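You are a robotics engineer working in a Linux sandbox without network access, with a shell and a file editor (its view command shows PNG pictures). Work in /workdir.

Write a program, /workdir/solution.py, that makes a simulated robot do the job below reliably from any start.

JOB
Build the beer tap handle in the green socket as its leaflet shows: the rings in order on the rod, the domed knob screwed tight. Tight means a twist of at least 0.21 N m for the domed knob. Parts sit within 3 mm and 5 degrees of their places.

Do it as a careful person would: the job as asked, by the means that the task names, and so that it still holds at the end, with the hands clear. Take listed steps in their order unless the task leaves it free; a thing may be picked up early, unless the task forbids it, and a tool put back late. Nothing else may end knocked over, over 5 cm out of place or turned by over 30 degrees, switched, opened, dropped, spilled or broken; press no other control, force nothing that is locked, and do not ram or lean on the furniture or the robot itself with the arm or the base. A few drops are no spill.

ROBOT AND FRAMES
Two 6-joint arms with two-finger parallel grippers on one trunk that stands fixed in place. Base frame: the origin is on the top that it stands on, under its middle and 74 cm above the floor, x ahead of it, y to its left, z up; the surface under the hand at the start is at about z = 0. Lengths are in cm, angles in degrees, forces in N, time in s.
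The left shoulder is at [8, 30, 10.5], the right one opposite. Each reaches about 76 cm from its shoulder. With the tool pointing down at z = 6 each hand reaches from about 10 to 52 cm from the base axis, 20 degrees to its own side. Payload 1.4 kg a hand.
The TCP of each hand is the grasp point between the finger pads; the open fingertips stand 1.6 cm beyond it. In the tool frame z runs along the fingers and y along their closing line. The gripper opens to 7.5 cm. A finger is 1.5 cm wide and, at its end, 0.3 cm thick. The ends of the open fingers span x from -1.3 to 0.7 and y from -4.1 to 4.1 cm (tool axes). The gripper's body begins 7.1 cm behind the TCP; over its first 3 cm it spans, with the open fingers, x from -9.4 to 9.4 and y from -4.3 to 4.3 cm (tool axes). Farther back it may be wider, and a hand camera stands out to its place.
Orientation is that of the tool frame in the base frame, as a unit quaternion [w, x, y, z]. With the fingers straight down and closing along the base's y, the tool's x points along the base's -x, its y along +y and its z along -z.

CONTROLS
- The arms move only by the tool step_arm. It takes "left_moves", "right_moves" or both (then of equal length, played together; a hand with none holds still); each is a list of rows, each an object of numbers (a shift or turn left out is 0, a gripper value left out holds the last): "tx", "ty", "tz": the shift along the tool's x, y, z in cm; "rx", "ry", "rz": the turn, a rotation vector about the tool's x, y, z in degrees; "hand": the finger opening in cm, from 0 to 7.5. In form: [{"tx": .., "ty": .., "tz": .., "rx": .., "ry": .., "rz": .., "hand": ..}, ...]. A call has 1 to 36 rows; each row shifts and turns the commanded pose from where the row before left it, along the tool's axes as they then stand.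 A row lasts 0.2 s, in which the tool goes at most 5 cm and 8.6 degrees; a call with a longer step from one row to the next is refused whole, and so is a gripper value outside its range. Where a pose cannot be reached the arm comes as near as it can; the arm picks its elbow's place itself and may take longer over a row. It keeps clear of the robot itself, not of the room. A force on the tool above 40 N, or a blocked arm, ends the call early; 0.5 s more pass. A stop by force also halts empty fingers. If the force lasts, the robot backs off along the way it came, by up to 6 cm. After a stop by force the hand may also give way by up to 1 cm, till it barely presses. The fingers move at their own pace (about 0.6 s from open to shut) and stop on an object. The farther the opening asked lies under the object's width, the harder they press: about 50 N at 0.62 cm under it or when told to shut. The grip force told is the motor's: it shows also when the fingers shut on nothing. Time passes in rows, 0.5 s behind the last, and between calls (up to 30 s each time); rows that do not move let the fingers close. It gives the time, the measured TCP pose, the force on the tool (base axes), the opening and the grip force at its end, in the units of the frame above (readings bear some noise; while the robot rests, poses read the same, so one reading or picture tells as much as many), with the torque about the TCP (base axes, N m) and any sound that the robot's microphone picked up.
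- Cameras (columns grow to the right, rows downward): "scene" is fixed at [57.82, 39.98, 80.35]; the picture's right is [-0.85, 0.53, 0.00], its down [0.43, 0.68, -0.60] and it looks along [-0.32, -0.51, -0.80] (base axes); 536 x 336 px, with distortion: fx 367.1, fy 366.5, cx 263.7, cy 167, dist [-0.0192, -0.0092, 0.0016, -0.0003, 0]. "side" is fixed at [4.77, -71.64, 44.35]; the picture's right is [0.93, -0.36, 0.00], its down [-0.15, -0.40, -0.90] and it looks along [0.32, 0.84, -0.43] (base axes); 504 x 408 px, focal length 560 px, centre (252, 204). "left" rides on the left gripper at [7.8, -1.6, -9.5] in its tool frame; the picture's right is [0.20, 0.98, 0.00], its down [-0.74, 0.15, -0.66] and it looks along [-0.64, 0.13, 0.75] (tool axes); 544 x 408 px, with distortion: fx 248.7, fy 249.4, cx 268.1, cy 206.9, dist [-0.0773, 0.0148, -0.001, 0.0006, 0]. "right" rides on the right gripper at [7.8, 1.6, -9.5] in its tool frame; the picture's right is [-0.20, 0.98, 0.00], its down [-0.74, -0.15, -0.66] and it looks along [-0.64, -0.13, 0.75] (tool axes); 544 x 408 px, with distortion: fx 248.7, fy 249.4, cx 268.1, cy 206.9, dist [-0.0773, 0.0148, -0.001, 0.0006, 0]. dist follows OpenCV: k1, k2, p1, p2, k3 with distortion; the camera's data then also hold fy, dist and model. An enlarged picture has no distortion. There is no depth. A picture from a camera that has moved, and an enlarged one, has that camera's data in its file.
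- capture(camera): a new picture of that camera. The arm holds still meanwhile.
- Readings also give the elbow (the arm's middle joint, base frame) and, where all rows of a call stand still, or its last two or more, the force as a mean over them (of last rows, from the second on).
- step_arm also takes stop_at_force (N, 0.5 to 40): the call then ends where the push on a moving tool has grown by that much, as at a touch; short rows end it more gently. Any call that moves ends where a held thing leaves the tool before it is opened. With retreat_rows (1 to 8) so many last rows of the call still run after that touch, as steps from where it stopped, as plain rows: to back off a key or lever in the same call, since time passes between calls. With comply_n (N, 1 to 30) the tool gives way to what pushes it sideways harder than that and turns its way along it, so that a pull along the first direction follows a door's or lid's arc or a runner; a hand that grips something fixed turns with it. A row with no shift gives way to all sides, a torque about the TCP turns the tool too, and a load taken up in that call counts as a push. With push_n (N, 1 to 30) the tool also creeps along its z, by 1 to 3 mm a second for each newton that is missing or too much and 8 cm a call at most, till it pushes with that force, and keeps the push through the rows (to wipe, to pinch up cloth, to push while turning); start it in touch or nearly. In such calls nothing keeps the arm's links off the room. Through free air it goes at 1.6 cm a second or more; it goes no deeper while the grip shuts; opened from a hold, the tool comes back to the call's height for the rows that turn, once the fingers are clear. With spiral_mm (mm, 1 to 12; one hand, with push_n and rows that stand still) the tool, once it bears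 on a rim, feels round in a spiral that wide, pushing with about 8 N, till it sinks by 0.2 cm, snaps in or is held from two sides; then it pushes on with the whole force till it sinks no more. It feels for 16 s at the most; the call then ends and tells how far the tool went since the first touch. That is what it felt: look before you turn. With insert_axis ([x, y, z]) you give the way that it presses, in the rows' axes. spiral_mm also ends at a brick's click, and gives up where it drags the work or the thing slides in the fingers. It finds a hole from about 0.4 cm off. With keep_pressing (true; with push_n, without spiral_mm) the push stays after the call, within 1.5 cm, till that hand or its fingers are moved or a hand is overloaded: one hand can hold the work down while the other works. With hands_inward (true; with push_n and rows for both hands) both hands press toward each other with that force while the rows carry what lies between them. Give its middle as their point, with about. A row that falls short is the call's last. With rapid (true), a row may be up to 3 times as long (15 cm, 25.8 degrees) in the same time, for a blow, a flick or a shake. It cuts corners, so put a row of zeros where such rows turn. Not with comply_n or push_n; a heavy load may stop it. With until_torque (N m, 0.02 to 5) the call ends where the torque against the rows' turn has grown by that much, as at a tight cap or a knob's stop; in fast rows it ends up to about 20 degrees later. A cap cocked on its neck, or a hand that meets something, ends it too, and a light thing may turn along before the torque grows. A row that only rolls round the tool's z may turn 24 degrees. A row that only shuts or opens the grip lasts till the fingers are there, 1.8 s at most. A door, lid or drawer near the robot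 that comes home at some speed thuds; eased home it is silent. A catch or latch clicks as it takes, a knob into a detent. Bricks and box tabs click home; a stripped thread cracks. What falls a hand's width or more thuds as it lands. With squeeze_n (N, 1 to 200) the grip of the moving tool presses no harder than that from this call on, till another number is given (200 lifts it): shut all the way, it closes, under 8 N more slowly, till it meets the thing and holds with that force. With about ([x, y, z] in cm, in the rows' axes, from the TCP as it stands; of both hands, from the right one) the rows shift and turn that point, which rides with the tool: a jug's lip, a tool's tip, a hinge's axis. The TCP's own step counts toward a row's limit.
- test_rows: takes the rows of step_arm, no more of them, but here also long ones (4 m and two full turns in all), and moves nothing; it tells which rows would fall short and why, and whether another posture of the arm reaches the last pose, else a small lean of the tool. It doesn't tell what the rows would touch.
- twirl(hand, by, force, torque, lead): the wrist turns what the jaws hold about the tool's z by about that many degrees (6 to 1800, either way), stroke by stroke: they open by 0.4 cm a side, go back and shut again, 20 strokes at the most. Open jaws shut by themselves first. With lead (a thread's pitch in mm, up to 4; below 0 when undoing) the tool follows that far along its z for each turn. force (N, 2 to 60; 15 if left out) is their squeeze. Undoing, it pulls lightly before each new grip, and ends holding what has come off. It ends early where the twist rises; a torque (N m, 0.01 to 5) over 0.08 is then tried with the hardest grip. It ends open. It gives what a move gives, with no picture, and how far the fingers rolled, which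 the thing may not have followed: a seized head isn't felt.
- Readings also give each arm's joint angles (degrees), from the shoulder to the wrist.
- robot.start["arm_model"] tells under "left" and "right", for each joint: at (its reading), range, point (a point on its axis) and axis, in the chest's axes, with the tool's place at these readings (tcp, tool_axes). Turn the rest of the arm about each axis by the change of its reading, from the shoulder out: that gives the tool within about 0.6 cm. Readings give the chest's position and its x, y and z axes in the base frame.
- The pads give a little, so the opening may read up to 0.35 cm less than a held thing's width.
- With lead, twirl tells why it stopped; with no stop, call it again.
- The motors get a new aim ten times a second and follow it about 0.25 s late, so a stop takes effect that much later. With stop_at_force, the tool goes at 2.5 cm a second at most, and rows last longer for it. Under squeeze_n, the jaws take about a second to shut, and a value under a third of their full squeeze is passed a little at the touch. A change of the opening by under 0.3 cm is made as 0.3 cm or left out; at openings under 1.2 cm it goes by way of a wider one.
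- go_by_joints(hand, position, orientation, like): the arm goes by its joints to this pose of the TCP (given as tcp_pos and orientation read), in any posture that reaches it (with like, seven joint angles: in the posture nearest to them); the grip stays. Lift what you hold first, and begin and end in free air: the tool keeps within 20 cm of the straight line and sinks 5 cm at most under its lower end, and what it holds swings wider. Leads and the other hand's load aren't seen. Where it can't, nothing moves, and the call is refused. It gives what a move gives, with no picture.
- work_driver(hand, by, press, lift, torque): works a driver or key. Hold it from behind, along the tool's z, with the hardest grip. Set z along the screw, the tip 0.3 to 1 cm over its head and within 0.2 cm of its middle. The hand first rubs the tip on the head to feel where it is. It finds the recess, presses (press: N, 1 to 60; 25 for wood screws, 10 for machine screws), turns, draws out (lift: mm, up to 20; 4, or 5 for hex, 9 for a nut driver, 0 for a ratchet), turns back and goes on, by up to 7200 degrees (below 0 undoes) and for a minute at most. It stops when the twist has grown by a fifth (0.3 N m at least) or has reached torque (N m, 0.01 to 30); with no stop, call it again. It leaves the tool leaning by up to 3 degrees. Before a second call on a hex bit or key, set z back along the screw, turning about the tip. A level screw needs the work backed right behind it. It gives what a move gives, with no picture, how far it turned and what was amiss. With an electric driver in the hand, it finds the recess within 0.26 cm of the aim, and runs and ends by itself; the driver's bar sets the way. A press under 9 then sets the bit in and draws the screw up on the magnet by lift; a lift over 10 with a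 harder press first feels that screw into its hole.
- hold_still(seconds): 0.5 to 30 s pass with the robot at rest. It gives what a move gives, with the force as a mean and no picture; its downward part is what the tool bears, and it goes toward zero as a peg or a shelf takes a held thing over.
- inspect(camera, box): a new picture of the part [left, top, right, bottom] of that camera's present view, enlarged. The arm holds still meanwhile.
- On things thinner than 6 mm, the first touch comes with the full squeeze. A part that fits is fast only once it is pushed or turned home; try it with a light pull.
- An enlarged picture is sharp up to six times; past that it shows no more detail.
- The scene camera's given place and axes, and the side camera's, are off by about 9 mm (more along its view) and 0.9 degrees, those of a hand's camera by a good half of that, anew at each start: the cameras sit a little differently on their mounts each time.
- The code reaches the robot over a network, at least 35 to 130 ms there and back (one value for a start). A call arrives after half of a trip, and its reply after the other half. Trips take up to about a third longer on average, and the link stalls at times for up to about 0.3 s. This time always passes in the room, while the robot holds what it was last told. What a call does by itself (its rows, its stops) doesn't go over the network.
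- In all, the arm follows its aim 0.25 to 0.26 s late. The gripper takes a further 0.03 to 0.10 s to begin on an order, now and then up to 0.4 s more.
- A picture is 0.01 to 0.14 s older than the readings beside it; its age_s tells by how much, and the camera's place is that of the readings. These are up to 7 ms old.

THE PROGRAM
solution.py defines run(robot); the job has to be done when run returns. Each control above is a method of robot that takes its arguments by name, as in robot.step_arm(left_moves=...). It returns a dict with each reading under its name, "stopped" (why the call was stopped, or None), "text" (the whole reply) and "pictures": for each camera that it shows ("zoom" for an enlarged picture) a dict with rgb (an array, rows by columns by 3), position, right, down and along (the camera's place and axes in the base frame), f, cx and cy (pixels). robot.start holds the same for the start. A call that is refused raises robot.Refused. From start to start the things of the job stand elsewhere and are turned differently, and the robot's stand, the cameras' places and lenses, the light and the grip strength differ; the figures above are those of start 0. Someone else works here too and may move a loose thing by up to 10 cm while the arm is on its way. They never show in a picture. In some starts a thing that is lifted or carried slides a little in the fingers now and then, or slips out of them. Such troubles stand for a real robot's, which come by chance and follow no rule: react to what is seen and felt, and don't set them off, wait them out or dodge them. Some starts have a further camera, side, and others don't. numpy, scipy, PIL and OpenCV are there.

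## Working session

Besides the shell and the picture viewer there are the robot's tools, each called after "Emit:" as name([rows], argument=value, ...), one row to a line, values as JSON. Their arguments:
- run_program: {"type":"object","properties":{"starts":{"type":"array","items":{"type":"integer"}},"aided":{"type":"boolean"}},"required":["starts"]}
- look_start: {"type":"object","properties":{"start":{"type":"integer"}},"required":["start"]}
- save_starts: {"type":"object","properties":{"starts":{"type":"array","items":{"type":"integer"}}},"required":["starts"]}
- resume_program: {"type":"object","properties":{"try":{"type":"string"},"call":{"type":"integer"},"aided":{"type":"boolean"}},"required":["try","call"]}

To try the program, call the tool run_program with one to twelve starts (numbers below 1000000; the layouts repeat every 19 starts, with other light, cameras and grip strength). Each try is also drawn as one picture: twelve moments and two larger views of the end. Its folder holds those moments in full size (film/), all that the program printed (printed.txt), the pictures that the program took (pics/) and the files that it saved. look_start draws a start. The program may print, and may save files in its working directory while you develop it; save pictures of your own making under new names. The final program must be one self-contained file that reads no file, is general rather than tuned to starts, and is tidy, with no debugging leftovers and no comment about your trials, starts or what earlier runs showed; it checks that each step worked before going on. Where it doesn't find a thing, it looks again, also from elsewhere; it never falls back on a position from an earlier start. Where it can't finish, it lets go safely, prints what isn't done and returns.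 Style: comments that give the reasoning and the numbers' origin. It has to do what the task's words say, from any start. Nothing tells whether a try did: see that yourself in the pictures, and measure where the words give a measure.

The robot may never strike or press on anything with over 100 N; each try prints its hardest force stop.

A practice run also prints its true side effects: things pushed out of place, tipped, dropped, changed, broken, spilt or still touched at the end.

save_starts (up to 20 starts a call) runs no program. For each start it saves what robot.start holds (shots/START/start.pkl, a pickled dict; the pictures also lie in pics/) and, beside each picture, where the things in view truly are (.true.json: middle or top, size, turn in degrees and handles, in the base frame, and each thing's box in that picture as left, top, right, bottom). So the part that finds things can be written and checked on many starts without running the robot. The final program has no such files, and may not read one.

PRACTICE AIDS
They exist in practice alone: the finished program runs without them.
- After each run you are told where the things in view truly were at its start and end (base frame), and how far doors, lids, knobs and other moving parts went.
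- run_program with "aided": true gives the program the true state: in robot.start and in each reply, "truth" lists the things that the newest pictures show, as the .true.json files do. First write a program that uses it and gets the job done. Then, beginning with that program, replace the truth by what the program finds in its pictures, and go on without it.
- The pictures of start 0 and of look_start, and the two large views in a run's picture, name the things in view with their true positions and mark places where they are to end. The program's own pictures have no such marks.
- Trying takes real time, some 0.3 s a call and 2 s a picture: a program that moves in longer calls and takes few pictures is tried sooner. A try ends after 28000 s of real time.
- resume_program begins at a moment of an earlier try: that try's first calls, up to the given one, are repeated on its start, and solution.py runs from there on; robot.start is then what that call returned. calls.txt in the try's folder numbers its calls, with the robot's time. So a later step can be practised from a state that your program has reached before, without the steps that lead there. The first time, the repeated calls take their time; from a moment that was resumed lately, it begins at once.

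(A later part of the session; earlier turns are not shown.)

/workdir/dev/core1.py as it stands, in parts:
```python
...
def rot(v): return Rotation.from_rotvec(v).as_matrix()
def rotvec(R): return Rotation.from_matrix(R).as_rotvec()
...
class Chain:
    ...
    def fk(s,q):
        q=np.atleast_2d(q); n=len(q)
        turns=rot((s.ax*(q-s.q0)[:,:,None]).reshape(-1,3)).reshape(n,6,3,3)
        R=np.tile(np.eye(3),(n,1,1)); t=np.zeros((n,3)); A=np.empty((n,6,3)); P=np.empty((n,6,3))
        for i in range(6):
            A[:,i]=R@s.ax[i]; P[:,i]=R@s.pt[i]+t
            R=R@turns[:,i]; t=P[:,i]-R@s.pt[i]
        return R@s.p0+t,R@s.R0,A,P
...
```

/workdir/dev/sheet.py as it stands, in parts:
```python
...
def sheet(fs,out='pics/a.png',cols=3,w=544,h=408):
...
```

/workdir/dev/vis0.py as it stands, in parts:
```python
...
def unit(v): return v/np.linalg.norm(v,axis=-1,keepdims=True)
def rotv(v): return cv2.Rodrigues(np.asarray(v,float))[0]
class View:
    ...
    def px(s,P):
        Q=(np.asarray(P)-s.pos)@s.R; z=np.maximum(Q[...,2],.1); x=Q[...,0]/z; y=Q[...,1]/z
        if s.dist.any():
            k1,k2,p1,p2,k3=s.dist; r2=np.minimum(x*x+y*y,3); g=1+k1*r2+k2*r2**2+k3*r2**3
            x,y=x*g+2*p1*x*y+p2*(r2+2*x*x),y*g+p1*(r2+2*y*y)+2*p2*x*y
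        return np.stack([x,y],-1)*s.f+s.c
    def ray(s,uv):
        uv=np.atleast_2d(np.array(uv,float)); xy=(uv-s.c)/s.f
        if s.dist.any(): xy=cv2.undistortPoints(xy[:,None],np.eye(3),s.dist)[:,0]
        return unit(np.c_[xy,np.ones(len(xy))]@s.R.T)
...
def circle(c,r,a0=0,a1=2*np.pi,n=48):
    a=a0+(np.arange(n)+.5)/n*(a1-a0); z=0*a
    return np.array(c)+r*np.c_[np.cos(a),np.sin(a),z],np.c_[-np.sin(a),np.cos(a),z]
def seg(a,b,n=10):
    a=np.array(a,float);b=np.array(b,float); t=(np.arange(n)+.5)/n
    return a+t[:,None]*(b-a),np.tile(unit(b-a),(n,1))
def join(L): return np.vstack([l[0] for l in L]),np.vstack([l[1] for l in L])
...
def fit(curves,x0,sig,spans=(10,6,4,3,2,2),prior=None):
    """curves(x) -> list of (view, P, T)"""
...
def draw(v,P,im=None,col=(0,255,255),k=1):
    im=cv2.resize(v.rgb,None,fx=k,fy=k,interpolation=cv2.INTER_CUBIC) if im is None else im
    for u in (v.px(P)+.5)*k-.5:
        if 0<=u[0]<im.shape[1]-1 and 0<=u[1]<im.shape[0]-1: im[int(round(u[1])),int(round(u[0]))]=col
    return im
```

Emit:
run_program(starts=[3,0,2,7,9,17], aided=true)

```text
start 3: the program ran to its end; ended at 90 s after 100 calls; force stops 0; side effects: none; picture: runs/005_start3/film.png
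truly, at the start (base frame, cm): core rod middle [43.6, -28.4, 8.6], turned -72.0 degrees; brown foot ring middle [36.5, 10.4, 1.1], turned 117.0 degrees; pale ring middle [48.1, -27.7, 0.8], turned 58.0 degrees; red cone ring middle [23.7, -15.5, 1.2], turned -166.0 degrees; black ring middle [27.8, -30.9, 0.8], turned -57.0 degrees; label barrel middle [30.5, -20.0, 1.5], turned 6.0 degrees; oak shoulder ring middle [40.3, -40.8, 0.8], turned 4.0 degrees; domed knob middle [47.8, -14.3, 1.6], turned -174.0 degrees; red sleeve middle [34.5, 28.0, 3.8], turned 90.0 degrees; black thumb nut middle [37.5, 41.0, 12.5], turned -90.0 degrees; clamp washer middle [37.5, 41.0, 10.7], turned 90.0 degrees; worn sleeve middle [37.5, 41.0, 6.2], turned 90.0 degrees; wide green sleeve middle [41.5, 19.0, 3.8], turned 90.0 degrees; leaflet middle [61.9, 41.0, 13.3], turned -90.0 degrees; pale slat middle [21.9, -50.6, 2.3], turned 0.0 degrees; leaflet middle [62.9, -6.6, 13.3], turned -89.0 degrees
truly, at the end (base frame, cm): core rod middle [43.6, -28.4, 8.6], turned -72.0 degrees; brown foot ring middle [36.5, 10.4, 1.1], turned 117.0 degrees; pale ring middle [48.1, -27.7, 0.8], turned 58.0 degrees; red cone ring middle [23.7, -15.5, 1.2], turned -166.0 degrees; black ring middle [27.8, -30.9, 0.8], turned -57.0 degrees; label barrel middle [30.5, -20.0, 1.5], turned 6.0 degrees; oak shoulder ring middle [40.3, -40.8, 0.8], turned 4.0 degrees; domed knob middle [47.8, -14.3, 1.6], turned -174.0 degrees; red sleeve middle [34.5, 28.0, 3.8], turned 90.0 degrees; worn sleeve middle [37.5, 41.0, 6.2], turned 90.0 degrees; wide green sleeve middle [41.5, 19.0, 3.8], turned 90.0 degrees; pale slat middle [21.9, -50.6, 2.3], turned 0.0 degrees; pale slat middle [21.9, -54.8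, 2.3], turned 0.0 degrees; pale slat middle [21.9, -59.0, 2.3], turned 0.0 degrees; leaflet middle [61.9, 41.0, 13.3], turned -90.0 degrees; pale slat middle [21.9, -63.2, 2.3], turned 0.0 degrees
[ 8.17  9.42 10.65 11.89 13.16 14.47]
[ 8.06  9.3  10.53 11.77 13.04 14.34]
right 250
left 159
cpu 1.0702327759999999

start 0: the program ran to its end; ended at 87 s after 100 calls; force stops 0; side effects: none; picture: runs/005_start0/film.png
truly, at the start (base frame, cm): core rod middle [43.0, -17.0, 8.6], turned -70.0 degrees; brown foot ring middle [47.5, 15.1, 1.1], turned -168.0 degrees; pale ring middle [30.0, -23.8, 0.8], turned 115.0 degrees; red cone ring middle [34.4, -16.8, 1.2], turned 39.0 degrees; black ring middle [37.5, 13.4, 0.8], turned 108.0 degrees; label barrel middle [45.2, 6.8, 1.5], turned 135.0 degrees; oak shoulder ring middle [33.5, 5.3, 0.8], turned -136.0 degrees; domed knob middle [46.0, 20.6, 1.6], turned -18.0 degrees; wide green sleeve middle [41.5, 29.0, 3.8], turned 90.0 degrees; red sleeve middle [34.5, 38.0, 3.8], turned 90.0 degrees; worn sleeve middle [37.5, 51.0, 6.2], turned 90.0 degrees; pale slat middle [21.9, -40.6, 2.3], turned 0.0 degrees; handle peg middle [39.0, -53.3, 3.2], turned -90.0 degrees; pale slat middle [21.9, -44.8, 2.3], turned 0.0 degrees; pale slat middle [21.9, -49.0, 2.3], turned 0.0 degrees; leaflet middle [60.4, -9.3, 13.3], turned -91.0 degrees
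truly, at the end (base frame, cm): core rod middle [43.0, -17.0, 8.6], turned -70.0 degrees; brown foot ring middle [47.5, 15.1, 1.1], turned -168.0 degrees; pale ring middle [30.0, -23.8, 0.8], turned 115.0 degrees; red cone ring middle [34.4, -16.8, 1.2], turned 39.0 degrees; black ring middle [37.5, 13.4, 0.8], turned 108.0 degrees; label barrel middle [45.2, 6.8, 1.5], turned 135.0 degrees; oak shoulder ring middle [33.5, 5.3, 0.8], turned -136.0 degrees; domed knob middle [46.0, 20.6, 1.6], turned -18.0 degrees; red sleeve middle [34.5, 38.0, 3.8], turned 90.0 degrees; pale slat middle [21.9, -40.6, 2.3], turned 0.0 degrees; wide green sleeve middle [41.5, 29.0, 3.8], turned 90.0 degrees; pale slat middle [21.9, -44.8, 2.3], turned 0.0 degrees; pale slat middle [21.9, -49.0, 2.3], turned 0.0 degrees; pale slat middle [21.9, -53.2, 2.3], turned 0.0 degrees; handle peg middle [39.0, -53.3, 3.2], turned -90.0 degrees; red slat middle [21.9, -57.4, 2.3], turned 0.0 degrees
[ 7.93  9.16 10.38 11.62 12.87 14.18]
[ 7.45  8.68  9.91 11.14 12.4  13.71]
right 207
left 243
cpu 1.126867213

start 2: the program ran to its end; ended at 96 s after 100 calls; force stops 0; side effects: none; picture: runs/005_start2/film.png
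truly, at the start (base frame, cm): core rod middle [38.0, -22.0, 8.6], turned -70.0 degrees; brown foot ring middle [20.4, -12.1, 1.1], turned 127.0 degrees; pale ring middle [28.6, -25.6, 0.8], turned 122.0 degrees; red cone ring middle [35.9, 11.0, 1.2], turned 153.0 degrees; black ring middle [20.7, -20.1, 0.8], turned 113.0 degrees; label barrel middle [41.9, -6.7, 1.5], turned -32.0 degrees; oak shoulder ring middle [18.9, 1.1, 0.8], turned -123.0 degrees; domed knob middle [31.2, 3.0, 1.6], turned -37.0 degrees; wide green sleeve middle [36.5, 24.0, 3.8], turned 90.0 degrees; red sleeve middle [29.5, 33.0, 3.8], turned 90.0 degrees; black thumb nut middle [32.5, 46.0, 12.5], turned -90.0 degrees; clamp washer middle [32.5, 46.0, 10.7], turned 90.0 degrees; worn sleeve middle [32.5, 46.0, 6.2], turned 90.0 degrees; leaflet middle [56.9, 46.0, 13.3], turned -90.0 degrees; pale slat middle [16.9, -45.5, 2.3], turned 0.0 degrees; handle peg middle [34.0, -58.3, 3.2], turned -90.0 degrees
truly, at the end (base frame, cm): core rod middle [38.0, -22.0, 8.6], turned -70.0 degrees; brown foot ring middle [20.4, -12.1, 1.1], turned 127.0 degrees; pale ring middle [28.6, -25.6, 0.8], turned 122.0 degrees; red cone ring middle [35.9, 11.0, 1.2], turned 153.0 degrees; black ring middle [20.7, -20.1, 0.8], turned 113.0 degrees; label barrel middle [41.9, -6.7, 1.5], turned -32.0 degrees; oak shoulder ring middle [18.9, 1.1, 0.8], turned -123.0 degrees; domed knob middle [31.2, 3.0, 1.6], turned -37.0 degrees; black thumb nut middle [32.5, 46.0, 12.5], turned -90.0 degrees; red sleeve middle [29.5, 33.0, 3.8], turned 90.0 degrees; clamp washer middle [32.5, 46.0, 10.7], turned 90.0 degrees; wide green sleeve middle [36.5, 24.0, 3.8], turned 90.0 degrees; worn sleeve middle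 [32.5, 46.0, 6.2], turned 90.0 degrees; pale slat middle [16.9, -45.5, 2.3], turned 0.0 degrees; pale slat middle [16.9, -49.8, 2.3], turned 0.0 degrees; pale slat middle [16.9, -54.0, 2.3], turned 0.0 degrees
[ 8.67  9.93 11.17 12.41 13.69 15.  ]
[ 7.85  9.1  10.34 11.59 12.86 14.18]
right 201
left 221
cpu 1.12910928

start 7: the program ran to its end; ended at 95 s after 100 calls; force stops 0; side effects: none; picture: runs/005_start7/film.png
truly, at the start (base frame, cm): core rod middle [33.0, -27.0, 8.6], turned -70.0 degrees; brown foot ring middle [37.2, -20.9, 1.1], turned -54.0 degrees; pale ring middle [15.4, -16.3, 0.8], turned -11.0 degrees; red cone ring middle [26.8, -1.0, 1.2], turned -152.0 degrees; black ring middle [36.6, -13.7, 0.8], turned 67.0 degrees; label barrel middle [29.3, -37.4, 1.5], turned -164.0 degrees; oak shoulder ring middle [16.6, -9.4, 0.8], turned 98.0 degrees; domed knob middle [24.8, 11.5, 1.6], turned -158.0 degrees; wide green sleeve middle [31.5, 19.0, 3.8], turned 90.0 degrees; black thumb nut middle [27.5, 41.0, 12.5], turned -90.0 degrees; leaflet middle [51.9, 41.0, 13.3], turned -90.0 degrees; clamp washer middle [27.5, 41.0, 10.7], turned 90.0 degrees; red sleeve middle [24.5, 28.0, 3.8], turned 90.0 degrees; worn sleeve middle [27.5, 41.0, 6.2], turned 90.0 degrees; leaflet middle [52.4, -16.0, 13.3], turned -88.0 degrees; pale slat middle [11.9, -50.6, 2.3], turned 0.0 degrees
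truly, at the end (base frame, cm): core rod middle [33.0, -27.0, 8.6], turned -70.0 degrees; brown foot ring middle [37.2, -20.9, 1.1], turned -54.0 degrees; pale ring middle [15.4, -16.3, 0.8], turned -11.0 degrees; red cone ring middle [36.1, -3.8, 1.2], turned -152.0 degrees; black ring middle [36.6, -13.7, 0.8], turned 67.0 degrees; label barrel middle [29.3, -37.4, 1.5], turned -164.0 degrees; oak shoulder ring middle [16.6, -9.4, 0.8], turned 98.0 degrees; domed knob middle [24.8, 11.5, 1.6], turned -158.0 degrees; black thumb nut middle [27.5, 41.0, 12.5], turned -90.0 degrees; clamp washer middle [27.5, 41.0, 10.7], turned 90.0 degrees; worn sleeve middle [27.5, 41.0, 6.2], turned 90.0 degrees; red sleeve middle [24.5, 28.0, 3.8], turned 90.0 degrees; wide green sleeve middle [31.5, 19.0, 3.8], turned 90.0 degrees; leaflet middle [51.9, 41.0, 13.3], turned -90.0 degrees; pale slat middle [11.9, -50.6, 2.3], turned 0.0 degrees; leaflet middle [52.4, -16.0, 13.3], turned -88.0 degrees
[ 8.73  9.98 11.21 12.46 13.73 15.04]
[ 9.44 10.69 11.93 13.17 14.44 15.74]
right 154
left 167
cpu 1.105158785

start 9: the program ran to its end; ended at 90 s after 100 calls; force stops 0; side effects: none; picture: runs/005_start9/film.png
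truly, at the start (base frame, cm): core rod middle [43.2, -32.5, 8.6], turned -73.0 degrees; brown foot ring middle [41.3, 0.5, 1.1], turned 164.0 degrees; pale ring middle [25.7, -10.6, 0.8], turned -23.0 degrees; red cone ring middle [47.0, -16.4, 1.2], turned 137.0 degrees; black ring middle [36.0, -10.3, 0.8], turned 143.0 degrees; label barrel middle [31.5, 8.9, 1.5], turned -112.0 degrees; oak shoulder ring middle [46.6, -24.7, 0.8], turned 102.0 degrees; domed knob middle [42.8, -5.2, 1.6], turned -148.0 degrees; black thumb nut middle [37.5, 36.0, 12.5], turned -90.0 degrees; clamp washer middle [37.5, 36.0, 10.7], turned 90.0 degrees; worn sleeve middle [37.5, 36.0, 6.2], turned 90.0 degrees; red sleeve middle [34.5, 23.0, 3.8], turned 90.0 degrees; wide green sleeve middle [41.5, 14.0, 3.8], turned 90.0 degrees; leaflet middle [61.9, 36.0, 13.3], turned -90.0 degrees; leaflet middle [61.9, -20.0, 13.3], turned -90.0 degrees; pale slat middle [21.9, -55.6, 2.3], turned 0.0 degrees
truly, at the end (base frame, cm): core rod middle [43.0, -32.0, 8.6], turned -73.0 degrees; brown foot ring middle [41.3, 0.5, 1.1], turned 164.0 degrees; pale ring middle [25.7, -10.6, 0.8], turned -23.0 degrees; red cone ring middle [47.0, -16.4, 1.2], turned 137.0 degrees; black ring middle [36.0, -10.3, 0.8], turned 143.0 degrees; label barrel middle [31.5, 8.9, 1.5], turned -112.0 degrees; oak shoulder ring middle [46.6, -24.7, 0.8], turned 102.0 degrees; domed knob middle [42.8, -5.2, 1.6], turned -148.0 degrees; black thumb nut middle [37.5, 36.0, 12.5], turned -90.0 degrees; clamp washer middle [37.5, 36.0, 10.7], turned 90.0 degrees; worn sleeve middle [37.5, 36.0, 6.2], turned 90.0 degrees; red sleeve middle [34.5, 23.0, 3.8], turned 90.0 degrees; wide green sleeve middle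 [41.5, 14.0, 3.8], turned 90.0 degrees; pale slat middle [21.9, -55.6, 2.3], turned 0.0 degrees; pale slat middle [21.9, -59.8, 2.3], turned 0.0 degrees; leaflet middle [61.9, 36.0, 13.3], turned -90.0 degrees
[ 8.15  9.37 10.58 11.8  13.05 14.34]
[ 9.05 10.3  11.54 12.78 14.04 15.35]
right 257
left 95
cpu 1.090549109

start 17: the program ran to its end; ended at 93 s after 100 calls; force stops 0; side effects: none; picture: runs/005_start17/film.png
truly, at the start (base frame, cm): core rod middle [28.0, -22.0, 8.6], turned -70.0 degrees; brown foot ring middle [18.6, -27.3, 1.1], turned 32.0 degrees; pale ring middle [18.8, -20.6, 0.8], turned 148.0 degrees; red cone ring middle [15.6, 8.6, 1.2], turned -76.0 degrees; black ring middle [27.9, -32.0, 0.8], turned -74.0 degrees; label barrel middle [17.8, 1.0, 1.5], turned -15.0 degrees; oak shoulder ring middle [11.9, -6.3, 0.8], turned -94.0 degrees; domed knob middle [25.8, 7.9, 1.6], turned 9.0 degrees; wide green sleeve middle [26.5, 24.0, 3.8], turned 90.0 degrees; red sleeve middle [19.5, 33.0, 3.8], turned 90.0 degrees; black thumb nut middle [22.5, 46.0, 12.5], turned -90.0 degrees; clamp washer middle [22.5, 46.0, 10.7], turned 90.0 degrees; worn sleeve middle [22.5, 46.0, 6.2], turned 90.0 degrees; leaflet middle [46.9, 46.0, 13.3], turned -90.0 degrees; leaflet middle [47.4, -13.5, 13.3], turned -90.0 degrees; pale slat middle [6.9, -45.6, 2.3], turned 0.0 degrees
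truly, at the end (base frame, cm): core rod middle [28.0, -22.0, 8.6], turned -70.0 degrees; brown foot ring middle [18.6, -27.3, 1.1], turned 32.0 degrees; pale ring middle [18.8, -20.6, 0.8], turned 148.0 degrees; red cone ring middle [15.6, 8.6, 1.2], turned -76.0 degrees; black ring middle [27.9, -32.0, 0.8], turned -74.0 degrees; label barrel middle [17.8, 1.0, 1.5], turned -15.0 degrees; oak shoulder ring middle [11.9, -6.3, 0.8], turned -94.0 degrees; domed knob middle [25.8, 7.9, 1.6], turned 9.0 degrees; black thumb nut middle [22.5, 46.0, 12.5], turned -90.0 degrees; clamp washer middle [22.5, 46.0, 10.7], turned 90.0 degrees; wide green sleeve middle [26.5, 24.0, 3.8], turned 90.0 degrees; red sleeve middle [19.5, 33.0, 3.8], turned 90.0 degrees; worn sleeve middle [22.5, 46.0, 6.2], turned 90.0 degrees; leaflet middle [46.9, 46.0, 13.3], turned -90.0 degrees; leaflet middle [47.4, -13.5, 13.3], turned -90.0 degrees; pale slat middle [6.9, -45.6, 2.3], turned 0.0 degrees
[11.95 12.01 12.12 12.29 12.55 12.9 ]
[12.27 12.34 12.45 12.62 12.88 13.23]
right 92
left 143
cpu 1.1730347220000001
```

```bash
cd /workdir; cat > dev/t6.py <<'E'
exec(open('dev/core1.py').read())
import matplotlib
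E
python3 dev/t6.py 2>&1 | tail -1
cat > dev/t6.py <<'E'
exec(open('dev/core1.py').read())
for s in (3,0,2,7,9,17):
    L=pickle.load(open(f'runs/005_start{s}/log.pkl','rb'))
    for h in ('right','left'):
        M=[l for l in L if l[0]=='move' and l[1]==h]
        q0=np.degrees([m[2] for m in M]);c=np.degrees([m[3] for m in M]);q=np.degrees([m[4] for m in M])
        d=q-q0; e=c-q
        out=[]
        for j in range(6):
            big=np.abs(d[:,j])>.15
            A=np.c_[np.ones(big.sum()),np.sign(d[big,j])]; x=np.linalg.lstsq(A,e[big,j],rcond=None)[0]
            out.append('%5.2f %4.2f(%4.2f)'%(x[0],x[1],np.std(e[big,j]-A@x)))
        print(s,h[0],' | '.join(out))
L=pickle.load(open(f'runs/005_start0/log.pkl','rb'))
M=[l for l in L if l[0]=='move' and l[1]=='right']
for a,m in zip(M[8:32],M[9:33]): print('dc',np.degrees(m[3]-a[3]),'dq',np.degrees(m[4]-m[2]),'e',np.degrees(m[3]-m[4]))
E
python3 dev/t6.py
```

```text
ModuleNotFoundError: No module named 'matplotlib'
3 r  0.00 0.16(0.19) | -0.04 0.48(0.26) |  0.07 0.59(0.35) | -0.21 0.43(0.21) |  0.04 0.42(0.19) |  0.04 0.33(0.18)
3 l  0.08 0.29(0.11) | -0.02 0.76(0.14) | -0.16 0.48(0.51) | -0.08 0.40(0.17) |  0.04 0.31(0.16) |  0.15 0.27(0.12)
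0 r -0.01 0.27(0.16) | -0.06 0.47(0.33) | -0.16 0.46(0.29) |  0.01 0.37(0.26) | -0.02 0.37(0.17) |  0.07 0.38(0.18)
0 l -0.02 0.23(0.11) |  0.04 0.73(0.27) | -0.43 0.87(0.42) |  0.16 0.53(0.34) | -0.08 0.40(0.14) | -0.07 0.40(0.27)
2 r  0.14 0.20(0.23) | -0.06 0.48(0.28) | -0.11 0.51(0.31) |  0.07 0.38(0.25) |  0.04 0.39(0.20) |  0.08 0.27(0.19)
2 l  0.03 0.28(0.20) | -0.01 0.56(0.18) | -0.02 0.52(0.30) |  0.01 0.49(0.19) |  0.00 0.27(0.16) |  0.12 0.28(0.17)
7 r  0.05 0.21(0.25) |  0.11 0.30(0.34) | -0.28 0.48(0.31) |  0.09 0.34(0.24) | -0.11 0.32(0.18) |  0.08 0.23(0.28)
7 l  0.12 0.19(0.20) |  0.23 0.85(0.25) | -0.50 0.83(0.29) |  0.00 0.47(0.20) |  0.12 0.30(0.26) |  0.30 0.17(0.31)
9 r -0.01 0.28(0.19) | -0.13 0.43(0.28) |  0.01 0.36(0.30) |  0.06 0.38(0.27) | -0.02 0.34(0.18) |  0.02 0.26(0.23)
9 l  0.02 0.27(0.13) |  0.34 0.64(0.41) | -0.42 0.45(0.42) |  0.02 0.28(0.40) |  0.04 0.40(0.21) |  0.02 0.45(0.11)
17 r  0.28 0.27(0.28) | -0.16 0.39(0.29) | -0.00 0.42(0.32) |  0.02 0.31(0.27) |  0.22 0.28(0.30) |  0.24 0.38(0.30)
17 l -0.09 0.13(0.30) | -0.03 0.62(0.19) | -0.01 0.60(0.23) | -0.11 0.42(0.33) | -0.30 0.42(0.21) | -0.09 0.33(0.30)
dc [ 2.2  -2.99 -9.8  22.28 10.46 14.49] dq [  1.87  -1.74 -10.17  21.45   9.79  14.66] e [ 0.05 -0.66 -0.58  0.43  0.15  0.38]
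dc [ 0.01  0.39  0.12  0.96  0.05 -0.79] dq [-0.1  -0.14  0.14  0.84  0.01 -0.38] e [ 0.16 -0.14 -0.61  0.55  0.2  -0.03]
dc [-0.03 -0.29  0.42 -0.12  0.15 -0.66] dq [ 0.06  0.05 -0.1   0.22  0.2   0.04] e [ 0.07 -0.48 -0.09  0.22  0.14 -0.73]
dc [-0.34  0.05 -0.17 -0.01  0.73 -0.59] dq [-0.25  0.05 -0.06  0.04  0.41 -1.  ] e [-0.03 -0.48 -0.2   0.18  0.46 -0.32]
dc [-0.58  0.59  0.08 -0.34  0.16  0.41] dq [-0.3   0.08 -0.05  0.03  0.21  0.01] e [-0.3   0.03 -0.07 -0.19  0.41  0.08]
dc [-0.35  0.41 -0.08  0.64 -1.02  0.85] dq [-0.12 -0.02  0.11  0.34 -0.07  0.77] e [-0.53  0.46 -0.27  0.11 -0.53  0.16]
dc [-0.06  0.53 -0.28  0.22  0.5   0.04] dq [-0.25  0.77 -0.18  0.26  0.03 -0.04] e [-0.34  0.22 -0.36  0.08 -0.06  0.24]
dc [-0.19 -0.34 -0.33  0.36 -0.44  0.32] dq [-0.13  0.02 -0.25  0.31 -0.13  0.38] e [-0.4  -0.13 -0.45  0.13 -0.37  0.19]
dc [ 0.02 -0.11 -0.32 -0.22 -0.93  0.28] dq [-0.11 -0.06 -0.13 -0.02 -0.9  -0.07] e [-0.27 -0.18 -0.64 -0.06 -0.4   0.54]
dc [-0.21  0.56 -0.36 -0.38 -0.03 -0.19] dq [-0.13  0.15 -0.67 -0.06  0.02  0.05] e [-0.36  0.23 -0.33 -0.38 -0.45  0.3 ]
dc [-0.53 -0.94 -0.4  -0.3   0.31  0.34] dq [-0.81 -0.03 -0.21 -0.23 -0.15  0.2 ] e [-0.08 -0.68 -0.51 -0.44  0.01  0.44]
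dc [-0.48  0.35 -0.48 -0.32 -0.2  -0.42] dq [-0.38  0.05 -0.47 -0.29 -0.1  -0.  ] e [-0.18 -0.39 -0.52 -0.47 -0.09  0.02]
dc [ 0.34  0.71 -0.47  0.17 -0.01  0.22] dq [ 0.17  0.05 -0.44 -0.06  0.11  0.02] e [-0.01  0.27 -0.55 -0.23 -0.21  0.22]
dc [-0.27  0.57  0.3   0.25  0.95 -0.32] dq [-0.12  0.62 -0.01  0.08  0.43 -0.1 ] e [-0.16  0.23 -0.24 -0.07  0.31 -0.  ]
dc [-0.02  0.33  0.48  0.04  0.31  0.68] dq [-0.03  0.09  0.09 -0.11  0.35  0.36] e [-0.15  0.47  0.15  0.08  0.27  0.32]
dc [-0.08 -0.11  0.04 -1.13  0.27  0.26] dq [-0.    0.22  0.02 -0.8   0.14  0.26] e [-0.23  0.14  0.17 -0.25  0.4   0.31]
dc [ 0.92 -0.63  0.15  0.2   0.33 -0.54] dq [ 0.28 -0.02 -0.02  0.06  0.59 -0.17] e [ 0.41 -0.47  0.34 -0.1   0.13 -0.06]
dc [-1.41  0.02  0.12  0.12 -0.31 -0.38] dq [-0.5  -0.01  0.11 -0.06  0.08 -0.09] e [-0.51 -0.43  0.36  0.08 -0.25 -0.35]
dc [-0.04 -0.43 -0.43  0.13  0.26 -0.51] dq [-0.25 -0.05  0.03  0.04 -0.04 -0.5 ] e [-0.31 -0.81 -0.11  0.17  0.04 -0.36]
dc [-0.84 -0.47  0.32 -0.14  0.32  0.28] dq [-0.79 -0.61 -0.13  0.05 -0.01  0.05] e [-0.35 -0.67  0.33 -0.02  0.37 -0.13]
dc [ 0.53 -0.16  0.06  0.4  -0.2  -0.45] dq [ 0.05 -0.01  0.02  0.13  0.07 -0.28] e [ 0.14 -0.83  0.37  0.25  0.1  -0.29]
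dc [-13.19 -12.67   8.45  -5.42  -0.67  15.43] dq [-12.74 -13.08   8.5   -4.89  -0.38  14.62] e [-0.31 -0.42  0.33 -0.28 -0.18  0.52]
dc [  9.28  19.47  -3.25 -19.22   8.83  25.32] dq [  8.57  18.36  -2.51 -18.9    8.11  25.14] e [ 0.4   0.69 -0.41 -0.61  0.54  0.69]
dc [  9.74  28.16 -36.69  21.85  -3.45   5.45] dq [  9.87  28.08 -36.18  20.84  -2.52   5.89] e [ 0.27  0.76 -0.93  0.4  -0.39  0.25]
```

```bash
cd /workdir; cat >> dev/vis0.py <<'E'
import copy
def best_shift(v,outlines,reach,step=2):
    small=cv2.resize(v.log,None,fx=1/step,fy=1/step,interpolation=cv2.INTER_AREA)
    gx=cv2.Sobel(small,cv2.CV_32F,1,0)/4; gy=cv2.Sobel(small,cv2.CV_32F,0,1)/4
    a=(gx*gx-gy*gy).sum(2); b=2*(gx*gy).sum(2); m=np.hypot(a,b)+.08**2
    k=int(reach/step); F=np.pad(cv2.GaussianBlur(np.dstack([a/m,b/m]),(0,0),1.0),((2*k,2*k),(2*k,2*k),(0,0)))
    best=(-1,0,None)
    for j,(P,T) in enumerate(outlines):
        uv=v.px(P); t=unit(v.px(P+.01*T)-uv); ij=np.round((uv+.5)/step-.5).astype(int)+k
        score=np.zeros((2*k+1,2*k+1),np.float32)
        for (x,y),(tx,ty) in zip(ij,t):
            if 0<=x<F.shape[1]-2*k and 0<=y<F.shape[0]-2*k: score+=F[y:y+2*k+1,x:x+2*k+1]@np.float32([ty*ty-tx*tx,-2*tx*ty])
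        y,x=np.unravel_index(score.argmax(),score.shape)
        if score[y,x]/len(P)>best[0]: best=(score[y,x]/len(P),j,np.array([x-k,y-k])*step)
    return best
def socket_outline(eye):
    Ls=[circle([a*2.5,b*3.5,1.0],.355,n=12) for a,b in[(-1,-1),(-1,1),(1,1),(1,-1)]]
    c=[np.array([1.117*np.cos(a),1.117*np.sin(a),2.36]) for a in np.radians(np.arange(7)*60)]
    Ls+=[seg(c[i],c[i+1],8) for i in range(6)]
    c=np.array([(-1,-1),(1,-1),(1,1),(-1,1),(-1,-1)])*[3.47,4.47]
    for i in range(4):
        m=(c[i]+c[i+1])/2; z=0 if (eye[:2]-m)@m>0 else .89
        Ls.append(seg([*(c[i]*.9+m*.1),z],[*(c[i+1]*.9+m*.1),z],14))
    return join(Ls)
def moved(v,x,C):
    w=copy.copy(v); R=rotv(x[3:6]); w.R=R@v.R; w.pos=C+R@(v.pos-C)+x[:3]; return w
def fit_socket(v,S):
    d=unit(S-v.pos); P,T=socket_outline(v.pos-S); H=[(k,a) for k in(-1.2,0,1.2) for a in(-.05,0,.05)]
    sc,j,sh=best_shift(v,[(P@rotv([0,0,a]).T+S+k*d,T) for k,a in H],90,3)
    c=S+H[j][0]*d; c2=v.pos+v.ray(v.px(c)+sh)[0]*np.linalg.norm(c-v.pos)
    def curves(x):
        w=moved(v,x,S); P,T=socket_outline(w.pos-S); return [(w,P+S,T)]
    x,info=fit(curves,np.r_[S-c2,0,0,-H[j][1]],[1,1,1,.1,.1,.1],spans=(12,10,8,6,4,3,2,2),prior=np.zeros(6))
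    return x,info,curves(x)[0],sc
E
cat > dev/t7.py <<'E'
exec(open('dev/core1.py').read()); exec(open('dev/vis0.py').read()); from sheet import sheet
D={}; bad=[]
for s in (3,0,2,7,9,17):
    L=pickle.load(open(f'runs/005_start{s}/log.pkl','rb')); st,S=[l for l in L if l[0]=='start'][0][1:]
    for h in('right','left'):
        O=[]
        for l in L:
            if l[0]=='pic' and l[1]==h and l[2]=='socket':
                v=View(l[5]); x,info,(w,P,T),sc=fit_socket(v,S)
                if info['good']>.6: O.append((l[3],v.pos,v.R,w.pos,w.R,x,info['cov']))
                else: bad.append(draw(w,P)); print('bad',s,h,info['good'],sc)
        X=np.array([o[5] for o in O]); X[:,3:]*=57.3
        print(s,h,len(O),'mean',X.mean(0),'sd',X.std(0),'meas sd',np.sqrt(np.diag(np.mean([o[6] for o in O],0)))*[1,1,1,57,57,57])
        D[s,h]=(Chain(st,h),S,O)
pickle.dump(D,open('dev/D.pkl','wb'))
if bad: sheet(bad[:6])
E
python3 dev/t7.py
```

```text
bad 3 right 0.4473684210526316 0.39453048
bad 3 right 0.5197368421052632 0.36676586
3 right 12 mean [ 0.19  1.11 -0.78  1.68  0.93  1.95] sd [0.27 0.78 0.62 0.59 1.23 0.39] meas sd [0.03 0.02 0.03 0.16 0.17 0.13]
3 left 6 mean [ 0.03  0.37 -0.53  1.81 -1.37 -4.34] sd [0.74 0.8  0.32 0.72 0.68 0.23] meas sd [0.02 0.04 0.03 0.14 0.18 0.14]
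bad 0 right 0.5526315789473685 0.49037868
0 right 13 mean [-0.16  0.4   0.03  0.48 -1.44 -0.2 ] sd [0.22 0.4  0.16 0.29 0.15 0.19] meas sd [0.03 0.02 0.03 0.17 0.18 0.15]
0 left 6 mean [-0.13 -0.2  -0.06  0.35 -0.42 -0.51] sd [0.14 0.16 0.09 0.22 0.34 0.19] meas sd [0.02 0.03 0.03 0.16 0.2  0.13]
2 right 14 mean [-0.85 -0.75 -0.06 -0.52 -0.23 -1.9 ] sd [0.39 0.82 0.17 0.44 0.36 0.18] meas sd [0.03 0.02 0.03 0.17 0.18 0.15]
2 left 6 mean [-0.22  0.47 -1.16  0.92  0.53 -0.77] sd [0.16 0.16 0.16 0.27 0.23 0.35] meas sd [0.02 0.05 0.04 0.15 0.19 0.14]
7 right 14 mean [ 1.19 -0.21  0.48 -1.9  -2.15  2.57] sd [0.43 0.57 0.3  0.44 0.62 0.37] meas sd [0.02 0.02 0.03 0.18 0.19 0.13]
7 left 6 mean [ 0.15 -0.74 -0.92 -1.06  1.99  3.65] sd [0.68 0.34 0.44 0.77 0.36 0.38] meas sd [0.02 0.04 0.03 0.14 0.17 0.13]
9 right 14 mean [ 0.72  0.06 -0.39  0.19  0.37  1.26] sd [0.32 0.87 0.21 0.54 0.32 0.19] meas sd [0.03 0.02 0.03 0.16 0.17 0.13]
9 left 6 mean [-0.56 -0.72  0.47 -1.35  0.48  0.36] sd [0.24 0.14 0.17 0.31 0.11 0.18] meas sd [0.03 0.04 0.03 0.13 0.18 0.16]
17 right 14 mean [ 0.49 -0.4   0.27 -1.29 -3.13  1.84] sd [0.55 0.2  0.21 0.52 0.49 0.44] meas sd [0.02 0.02 0.03 0.16 0.18 0.13]
17 left 6 mean [ 1.28  1.53 -1.08  2.81 -1.47 -0.45] sd [0.37 0.46 0.17 0.12 0.38 0.35] meas sd [0.03 0.04 0.04 0.15 0.18 0.16]
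```

```bash
cd /workdir; cat > dev/t8.py <<'E'
exec(open('dev/core1.py').read())
from scipy.optimize import least_squares
D=pickle.load(open('dev/D.pkl','rb'))
def model(ch,Q,x,mp,mR):
    p,R,A,P=ch.fk(Q)
    c=p+R@[-4.4,0,-14]
    lever=np.cross(c[:,None]-P,[0,0,-1.]); tq=(lever*A).sum(2)/30
    q=Q+x[:6]+tq*x[12:18]+(Q-ch.q0)*x[30:36]
    p,R,A,P=ch.fk(q)
    p=p+R@x[24:27]; R=R@rot(x[27:30])
    B=rot(x[21:24]); p=(p-ch.pt[0])@B.T+ch.pt[0]+x[18:21]; R=B@R
    return p+R@(mp+x[6:9]),R@rot(x[9:12])@mR,p,R
e=1e-6
SIG={'off+mount':[.03]*6+[.5]*3+[.01]*3+[e]*24,
'+sag':[.03]*6+[.5]*3+[.01]*3+[.02]*6+[e]*18,
'+base':[.03]*6+[.5]*3+[.01]*3+[e]*6+[.5]*3+[.02]*3+[e]*12,
'+toolrot':[.03]*6+[.5]*3+[.04]*3+[e]*24,
'+gain':[.03]*6+[.5]*3+[.01]*3+[e]*18+[.02]*6,
'all':[.03]*6+[.5]*3+[.01]*3+[.02]*6+[.5]*3+[.02]*3+[e]*6+[.02]*6}
for name,sig in SIG.items():
  print(name); sig=np.array(sig)
  for (s,h),(ch,S,O) in D.items():
    if h=='left' : continue
    Q=np.array([o[0] for o in O]); p,R,_,_=ch.fk(Q)
    mp=np.mean([R[i].T@(o[1]-p[i]) for i,o in enumerate(O)],0); mR=R[0].T@O[0][2]
    cp=np.array([o[3] for o in O]); cR=np.array([o[4] for o in O])
    def res(x):
        a,B,_,_=model(ch,Q,x,mp,mR); E=cR@B.transpose(0,2,1)
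        return np.c_[cp+np.einsum('nij,nj->ni',E,S+[0,0,1.5]-a)-S-[0,0,1.5],np.degrees(rotvec(E))]
    x=least_squares(lambda y:np.r_[(res(y*sig)/[.05,.05,.05,.15,.15,.15]).ravel(),y],np.zeros(36)).x*sig
    print('  ',s,'rms',np.sqrt((res(x)**2).mean(0)),'off',np.degrees(x[:6]),'m',x[6:9],np.degrees(x[9:12]),*([np.degrees(x[12:18])] if name=='+sag' else []))
E
python3 dev/t8.py
```

```text
off+mount
   3 rms [0.08 0.08 0.13 0.27 0.24 0.16] off [-1.09 -0.5   1.06 -0.94 -3.05 -2.06] m [-0.71 -0.05  0.72] [ 0.21  0.3  -0.24]
   0 rms [0.13 0.09 0.14 0.22 0.27 0.26] off [ 0.85 -0.74  0.85 -1.51  0.51  0.71] m [0.56 0.2  0.03] [0.28 0.15 0.04]
   2 rms [0.06 0.12 0.13 0.38 0.24 0.18] off [-0.15 -0.02  0.64 -0.11  0.4   1.64] m [ 1.05  0.32 -0.55] [ 0.26 -0.22  0.13]
   7 rms [0.09 0.11 0.06 0.4  0.31 0.21] off [ 0.97  0.18 -0.03 -0.27  1.75 -2.14] m [-0.5  -0.26 -0.02] [ 0.62 -0.32 -0.19]
   9 rms [0.07 0.14 0.06 0.26 0.19 0.18] off [-0.56  0.11 -0.23  0.64 -0.84 -1.56] m [-0.75 -0.57  0.75] [-0.18 -0.17 -0.04]
   17 rms [0.12 0.08 0.05 0.29 0.23 0.2 ] off [ 1.08 -0.02  0.3  -0.83  1.98 -1.67] m [ 0.7   0.13 -0.27] [ 0.94 -0.34 -0.19]
+sag
   3 rms [0.08 0.07 0.09 0.24 0.19 0.16] off [-0.96 -1.44  1.56 -1.27 -2.95 -1.97] m [-0.79 -0.07  0.66] [ 0.2   0.34 -0.23] [-0.    0.87 -0.17  1.79  0.91  0.  ]
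   0 rms [0.13 0.08 0.06 0.19 0.22 0.27] off [ 0.94 -1.95  2.65 -1.91  0.64  0.78] m [ 0.46  0.17 -0.03] [0.21 0.18 0.06] [ 0.    1.   -1.47  1.67  1.25 -0.  ]
   2 rms [0.06 0.12 0.11 0.36 0.21 0.18] off [-0.13 -0.71  1.61 -0.36  0.46  1.64] m [ 0.99  0.34 -0.65] [ 0.22 -0.17  0.12] [-0.    0.65 -0.65 -0.2   0.41 -0.  ]
   7 rms [0.09 0.11 0.06 0.36 0.27 0.21] off [ 1.11 -0.43 -1.7  -0.17  1.84 -2.03] m [-0.52 -0.28  0.05] [ 0.6  -0.25 -0.17] [-0.    0.77  1.74  0.7  -0.76 -0.  ]
   9 rms [0.05 0.14 0.06 0.24 0.14 0.18] off [-0.48  0.01 -0.61  0.4  -0.8  -1.5 ] m [-0.78 -0.59  0.73] [-0.19 -0.21 -0.03] [0.   0.09 0.52 2.57 0.53 0.  ]
   17 rms [0.13 0.07 0.03 0.27 0.21 0.21] off [ 1.1  -0.33 -1.   -0.68  1.95 -1.67] m [ 0.7   0.13 -0.17] [ 0.99 -0.33 -0.2 ] [0.   0.34 1.24 0.58 0.1  0.  ]
+base
   3 rms [0.04 0.05 0.03 0.11 0.09 0.16] off [-0.74  0.56  0.2  -0.48 -3.6  -1.85] m [-0.95 -0.12  0.52] [-0.05  0.69 -0.21]
   0 rms [0.07 0.07 0.04 0.1  0.08 0.18] off [-0.16  0.99 -0.22 -1.21  0.07  0.06] m [ 0.34  0.1  -0.3 ] [-0.19  0.42 -0.01]
   2 rms [0.05 0.06 0.03 0.15 0.09 0.16] off [-0.05  1.21  0.02  0.3  -0.49  1.86] m [ 0.9  0.3 -0.7] [0.15 0.11 0.15]
   7 rms [0.05 0.04 0.05 0.1  0.19 0.18] off [ 0.15  0.97  0.52 -0.63  1.27 -2.58] m [-0.58 -0.4  -0.27] [ 0.15 -0.09 -0.2 ]
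   9 rms [0.04 0.07 0.04 0.13 0.12 0.17] off [-0.19  0.27  0.46  0.49 -1.17 -1.24] m [-0.98 -0.61  0.09] [-0.3   0.08 -0.  ]
   17 rms [0.06 0.04 0.05 0.17 0.09 0.17] off [ 0.18  0.22  0.09 -0.49  1.6  -2.12] m [ 0.6  -0.08 -0.41] [ 0.45 -0.16 -0.19]
+toolrot
   3 rms [0.08 0.08 0.13 0.27 0.24 0.16] off [-1.09 -0.5   1.07 -0.94 -3.05 -1.09] m [-0.68 -0.25  0.72] [ 0.22  0.3  -1.22]
   0 rms [0.13 0.09 0.14 0.22 0.27 0.26] off [ 0.85 -0.74  0.85 -1.51  0.51  0.54] m [0.55 0.24 0.03] [0.28 0.15 0.22]
   2 rms [0.06 0.12 0.13 0.38 0.24 0.18] off [-0.15 -0.02  0.64 -0.11  0.4   1.13] m [ 1.03  0.44 -0.55] [ 0.27 -0.22  0.64]
   7 rms [0.09 0.11 0.06 0.4  0.31 0.21] off [ 0.97  0.18 -0.03 -0.27  1.75 -1.39] m [-0.48 -0.41 -0.02] [ 0.62 -0.32 -0.94]
   9 rms [0.07 0.14 0.06 0.26 0.19 0.18] off [-0.56  0.11 -0.23  0.64 -0.84 -1.39] m [-0.75 -0.6   0.75] [-0.18 -0.17 -0.21]
   17 rms [0.12 0.08 0.05 0.29 0.23 0.2 ] off [ 1.08 -0.02  0.3  -0.83  1.98 -0.9 ] m [ 0.73 -0.05 -0.27] [ 0.94 -0.35 -0.96]
+gain
   3 rms [0.09 0.06 0.08 0.22 0.21 0.16] off [-0.95 -0.19  0.32 -0.24 -2.95 -2.05] m [-0.67 -0.05  1.05] [ 0.18  0.09 -0.24]
   0 rms [0.12 0.1  0.05 0.18 0.23 0.24] off [ 1.32 -0.55  1.1  -1.57  0.67  0.82] m [0.46 0.15 0.02] [0.23 0.06 0.06]
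   2 rms [0.08 0.07 0.11 0.35 0.2  0.17] off [0.49 0.34 0.39 0.11 0.54 1.75] m [ 1.03  0.3  -0.45] [ 0.22 -0.34  0.15]
   7 rms [0.08 0.06 0.06 0.36 0.27 0.22] off [ 1.66  0.33 -0.46  0.01  1.87 -1.96] m [-0.44 -0.28  0.19] [ 0.6  -0.29 -0.16]
   9 rms [0.06 0.1  0.07 0.25 0.17 0.18] off [-0.26 -0.13  0.55 -0.07 -0.83 -1.53] m [-0.76 -0.53  0.5 ] [-0.17 -0.14 -0.05]
   17 rms [0.12 0.07 0.04 0.25 0.22 0.2 ] off [ 2.12  0.04 -0.07 -0.43  2.08 -1.55] m [ 0.7   0.11 -0.1 ] [ 0.91 -0.49 -0.18]
all
   3 rms [0.04 0.05 0.03 0.11 0.09 0.15] off [-0.58  0.6   0.34 -0.48 -3.53 -1.79] m [-0.93 -0.12  0.55] [ 0.    0.64 -0.2 ]
   0 rms [0.06 0.07 0.02 0.07 0.08 0.14] off [ 0.19  0.68 -0.31 -1.25  0.31  0.12] m [ 0.35  0.08 -0.13] [-0.18  0.25  0.  ]
   2 rms [0.05 0.05 0.03 0.09 0.07 0.15] off [ 0.1   0.72  0.3   0.02 -0.37  1.9 ] m [ 0.9   0.29 -0.6 ] [ 0.14 -0.04  0.16]
   7 rms [0.05 0.04 0.04 0.09 0.17 0.14] off [ 0.32  1.1  -0.05 -0.27  1.39 -2.48] m [-0.58 -0.41 -0.2 ] [ 0.18 -0.13 -0.18]
   9 rms [0.03 0.07 0.04 0.13 0.11 0.13] off [-0.06  0.11  0.18  0.43 -1.12 -1.22] m [-0.95 -0.61  0.23] [-0.27 -0.03  0.  ]
   17 rms [0.05 0.04 0.03 0.13 0.08 0.13] off [ 0.55 -0.02 -0.64 -0.13  1.75 -2.1 ] m [ 0.57 -0.08 -0.28] [ 0.44 -0.22 -0.19]
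```

```bash
cd /workdir
cat > dev/t9.py <<'E'
exec(open('dev/core1.py').read()); exec(open('dev/vis0.py').read()); from sheet import sheet
ims=[]
for s in (3,2,9):
    L=pickle.load(open(f'runs/005_start{s}/log.pkl','rb'))
    for l in L:
        if l[0]=='pic' and l[1]=='right' and l[2]=='fingers': ims.append((255*(l[5]['rgb']/255)**.6).astype(np.uint8))
sheet(ims)
E
python3 dev/t9.py
```

```text
(no output)
```

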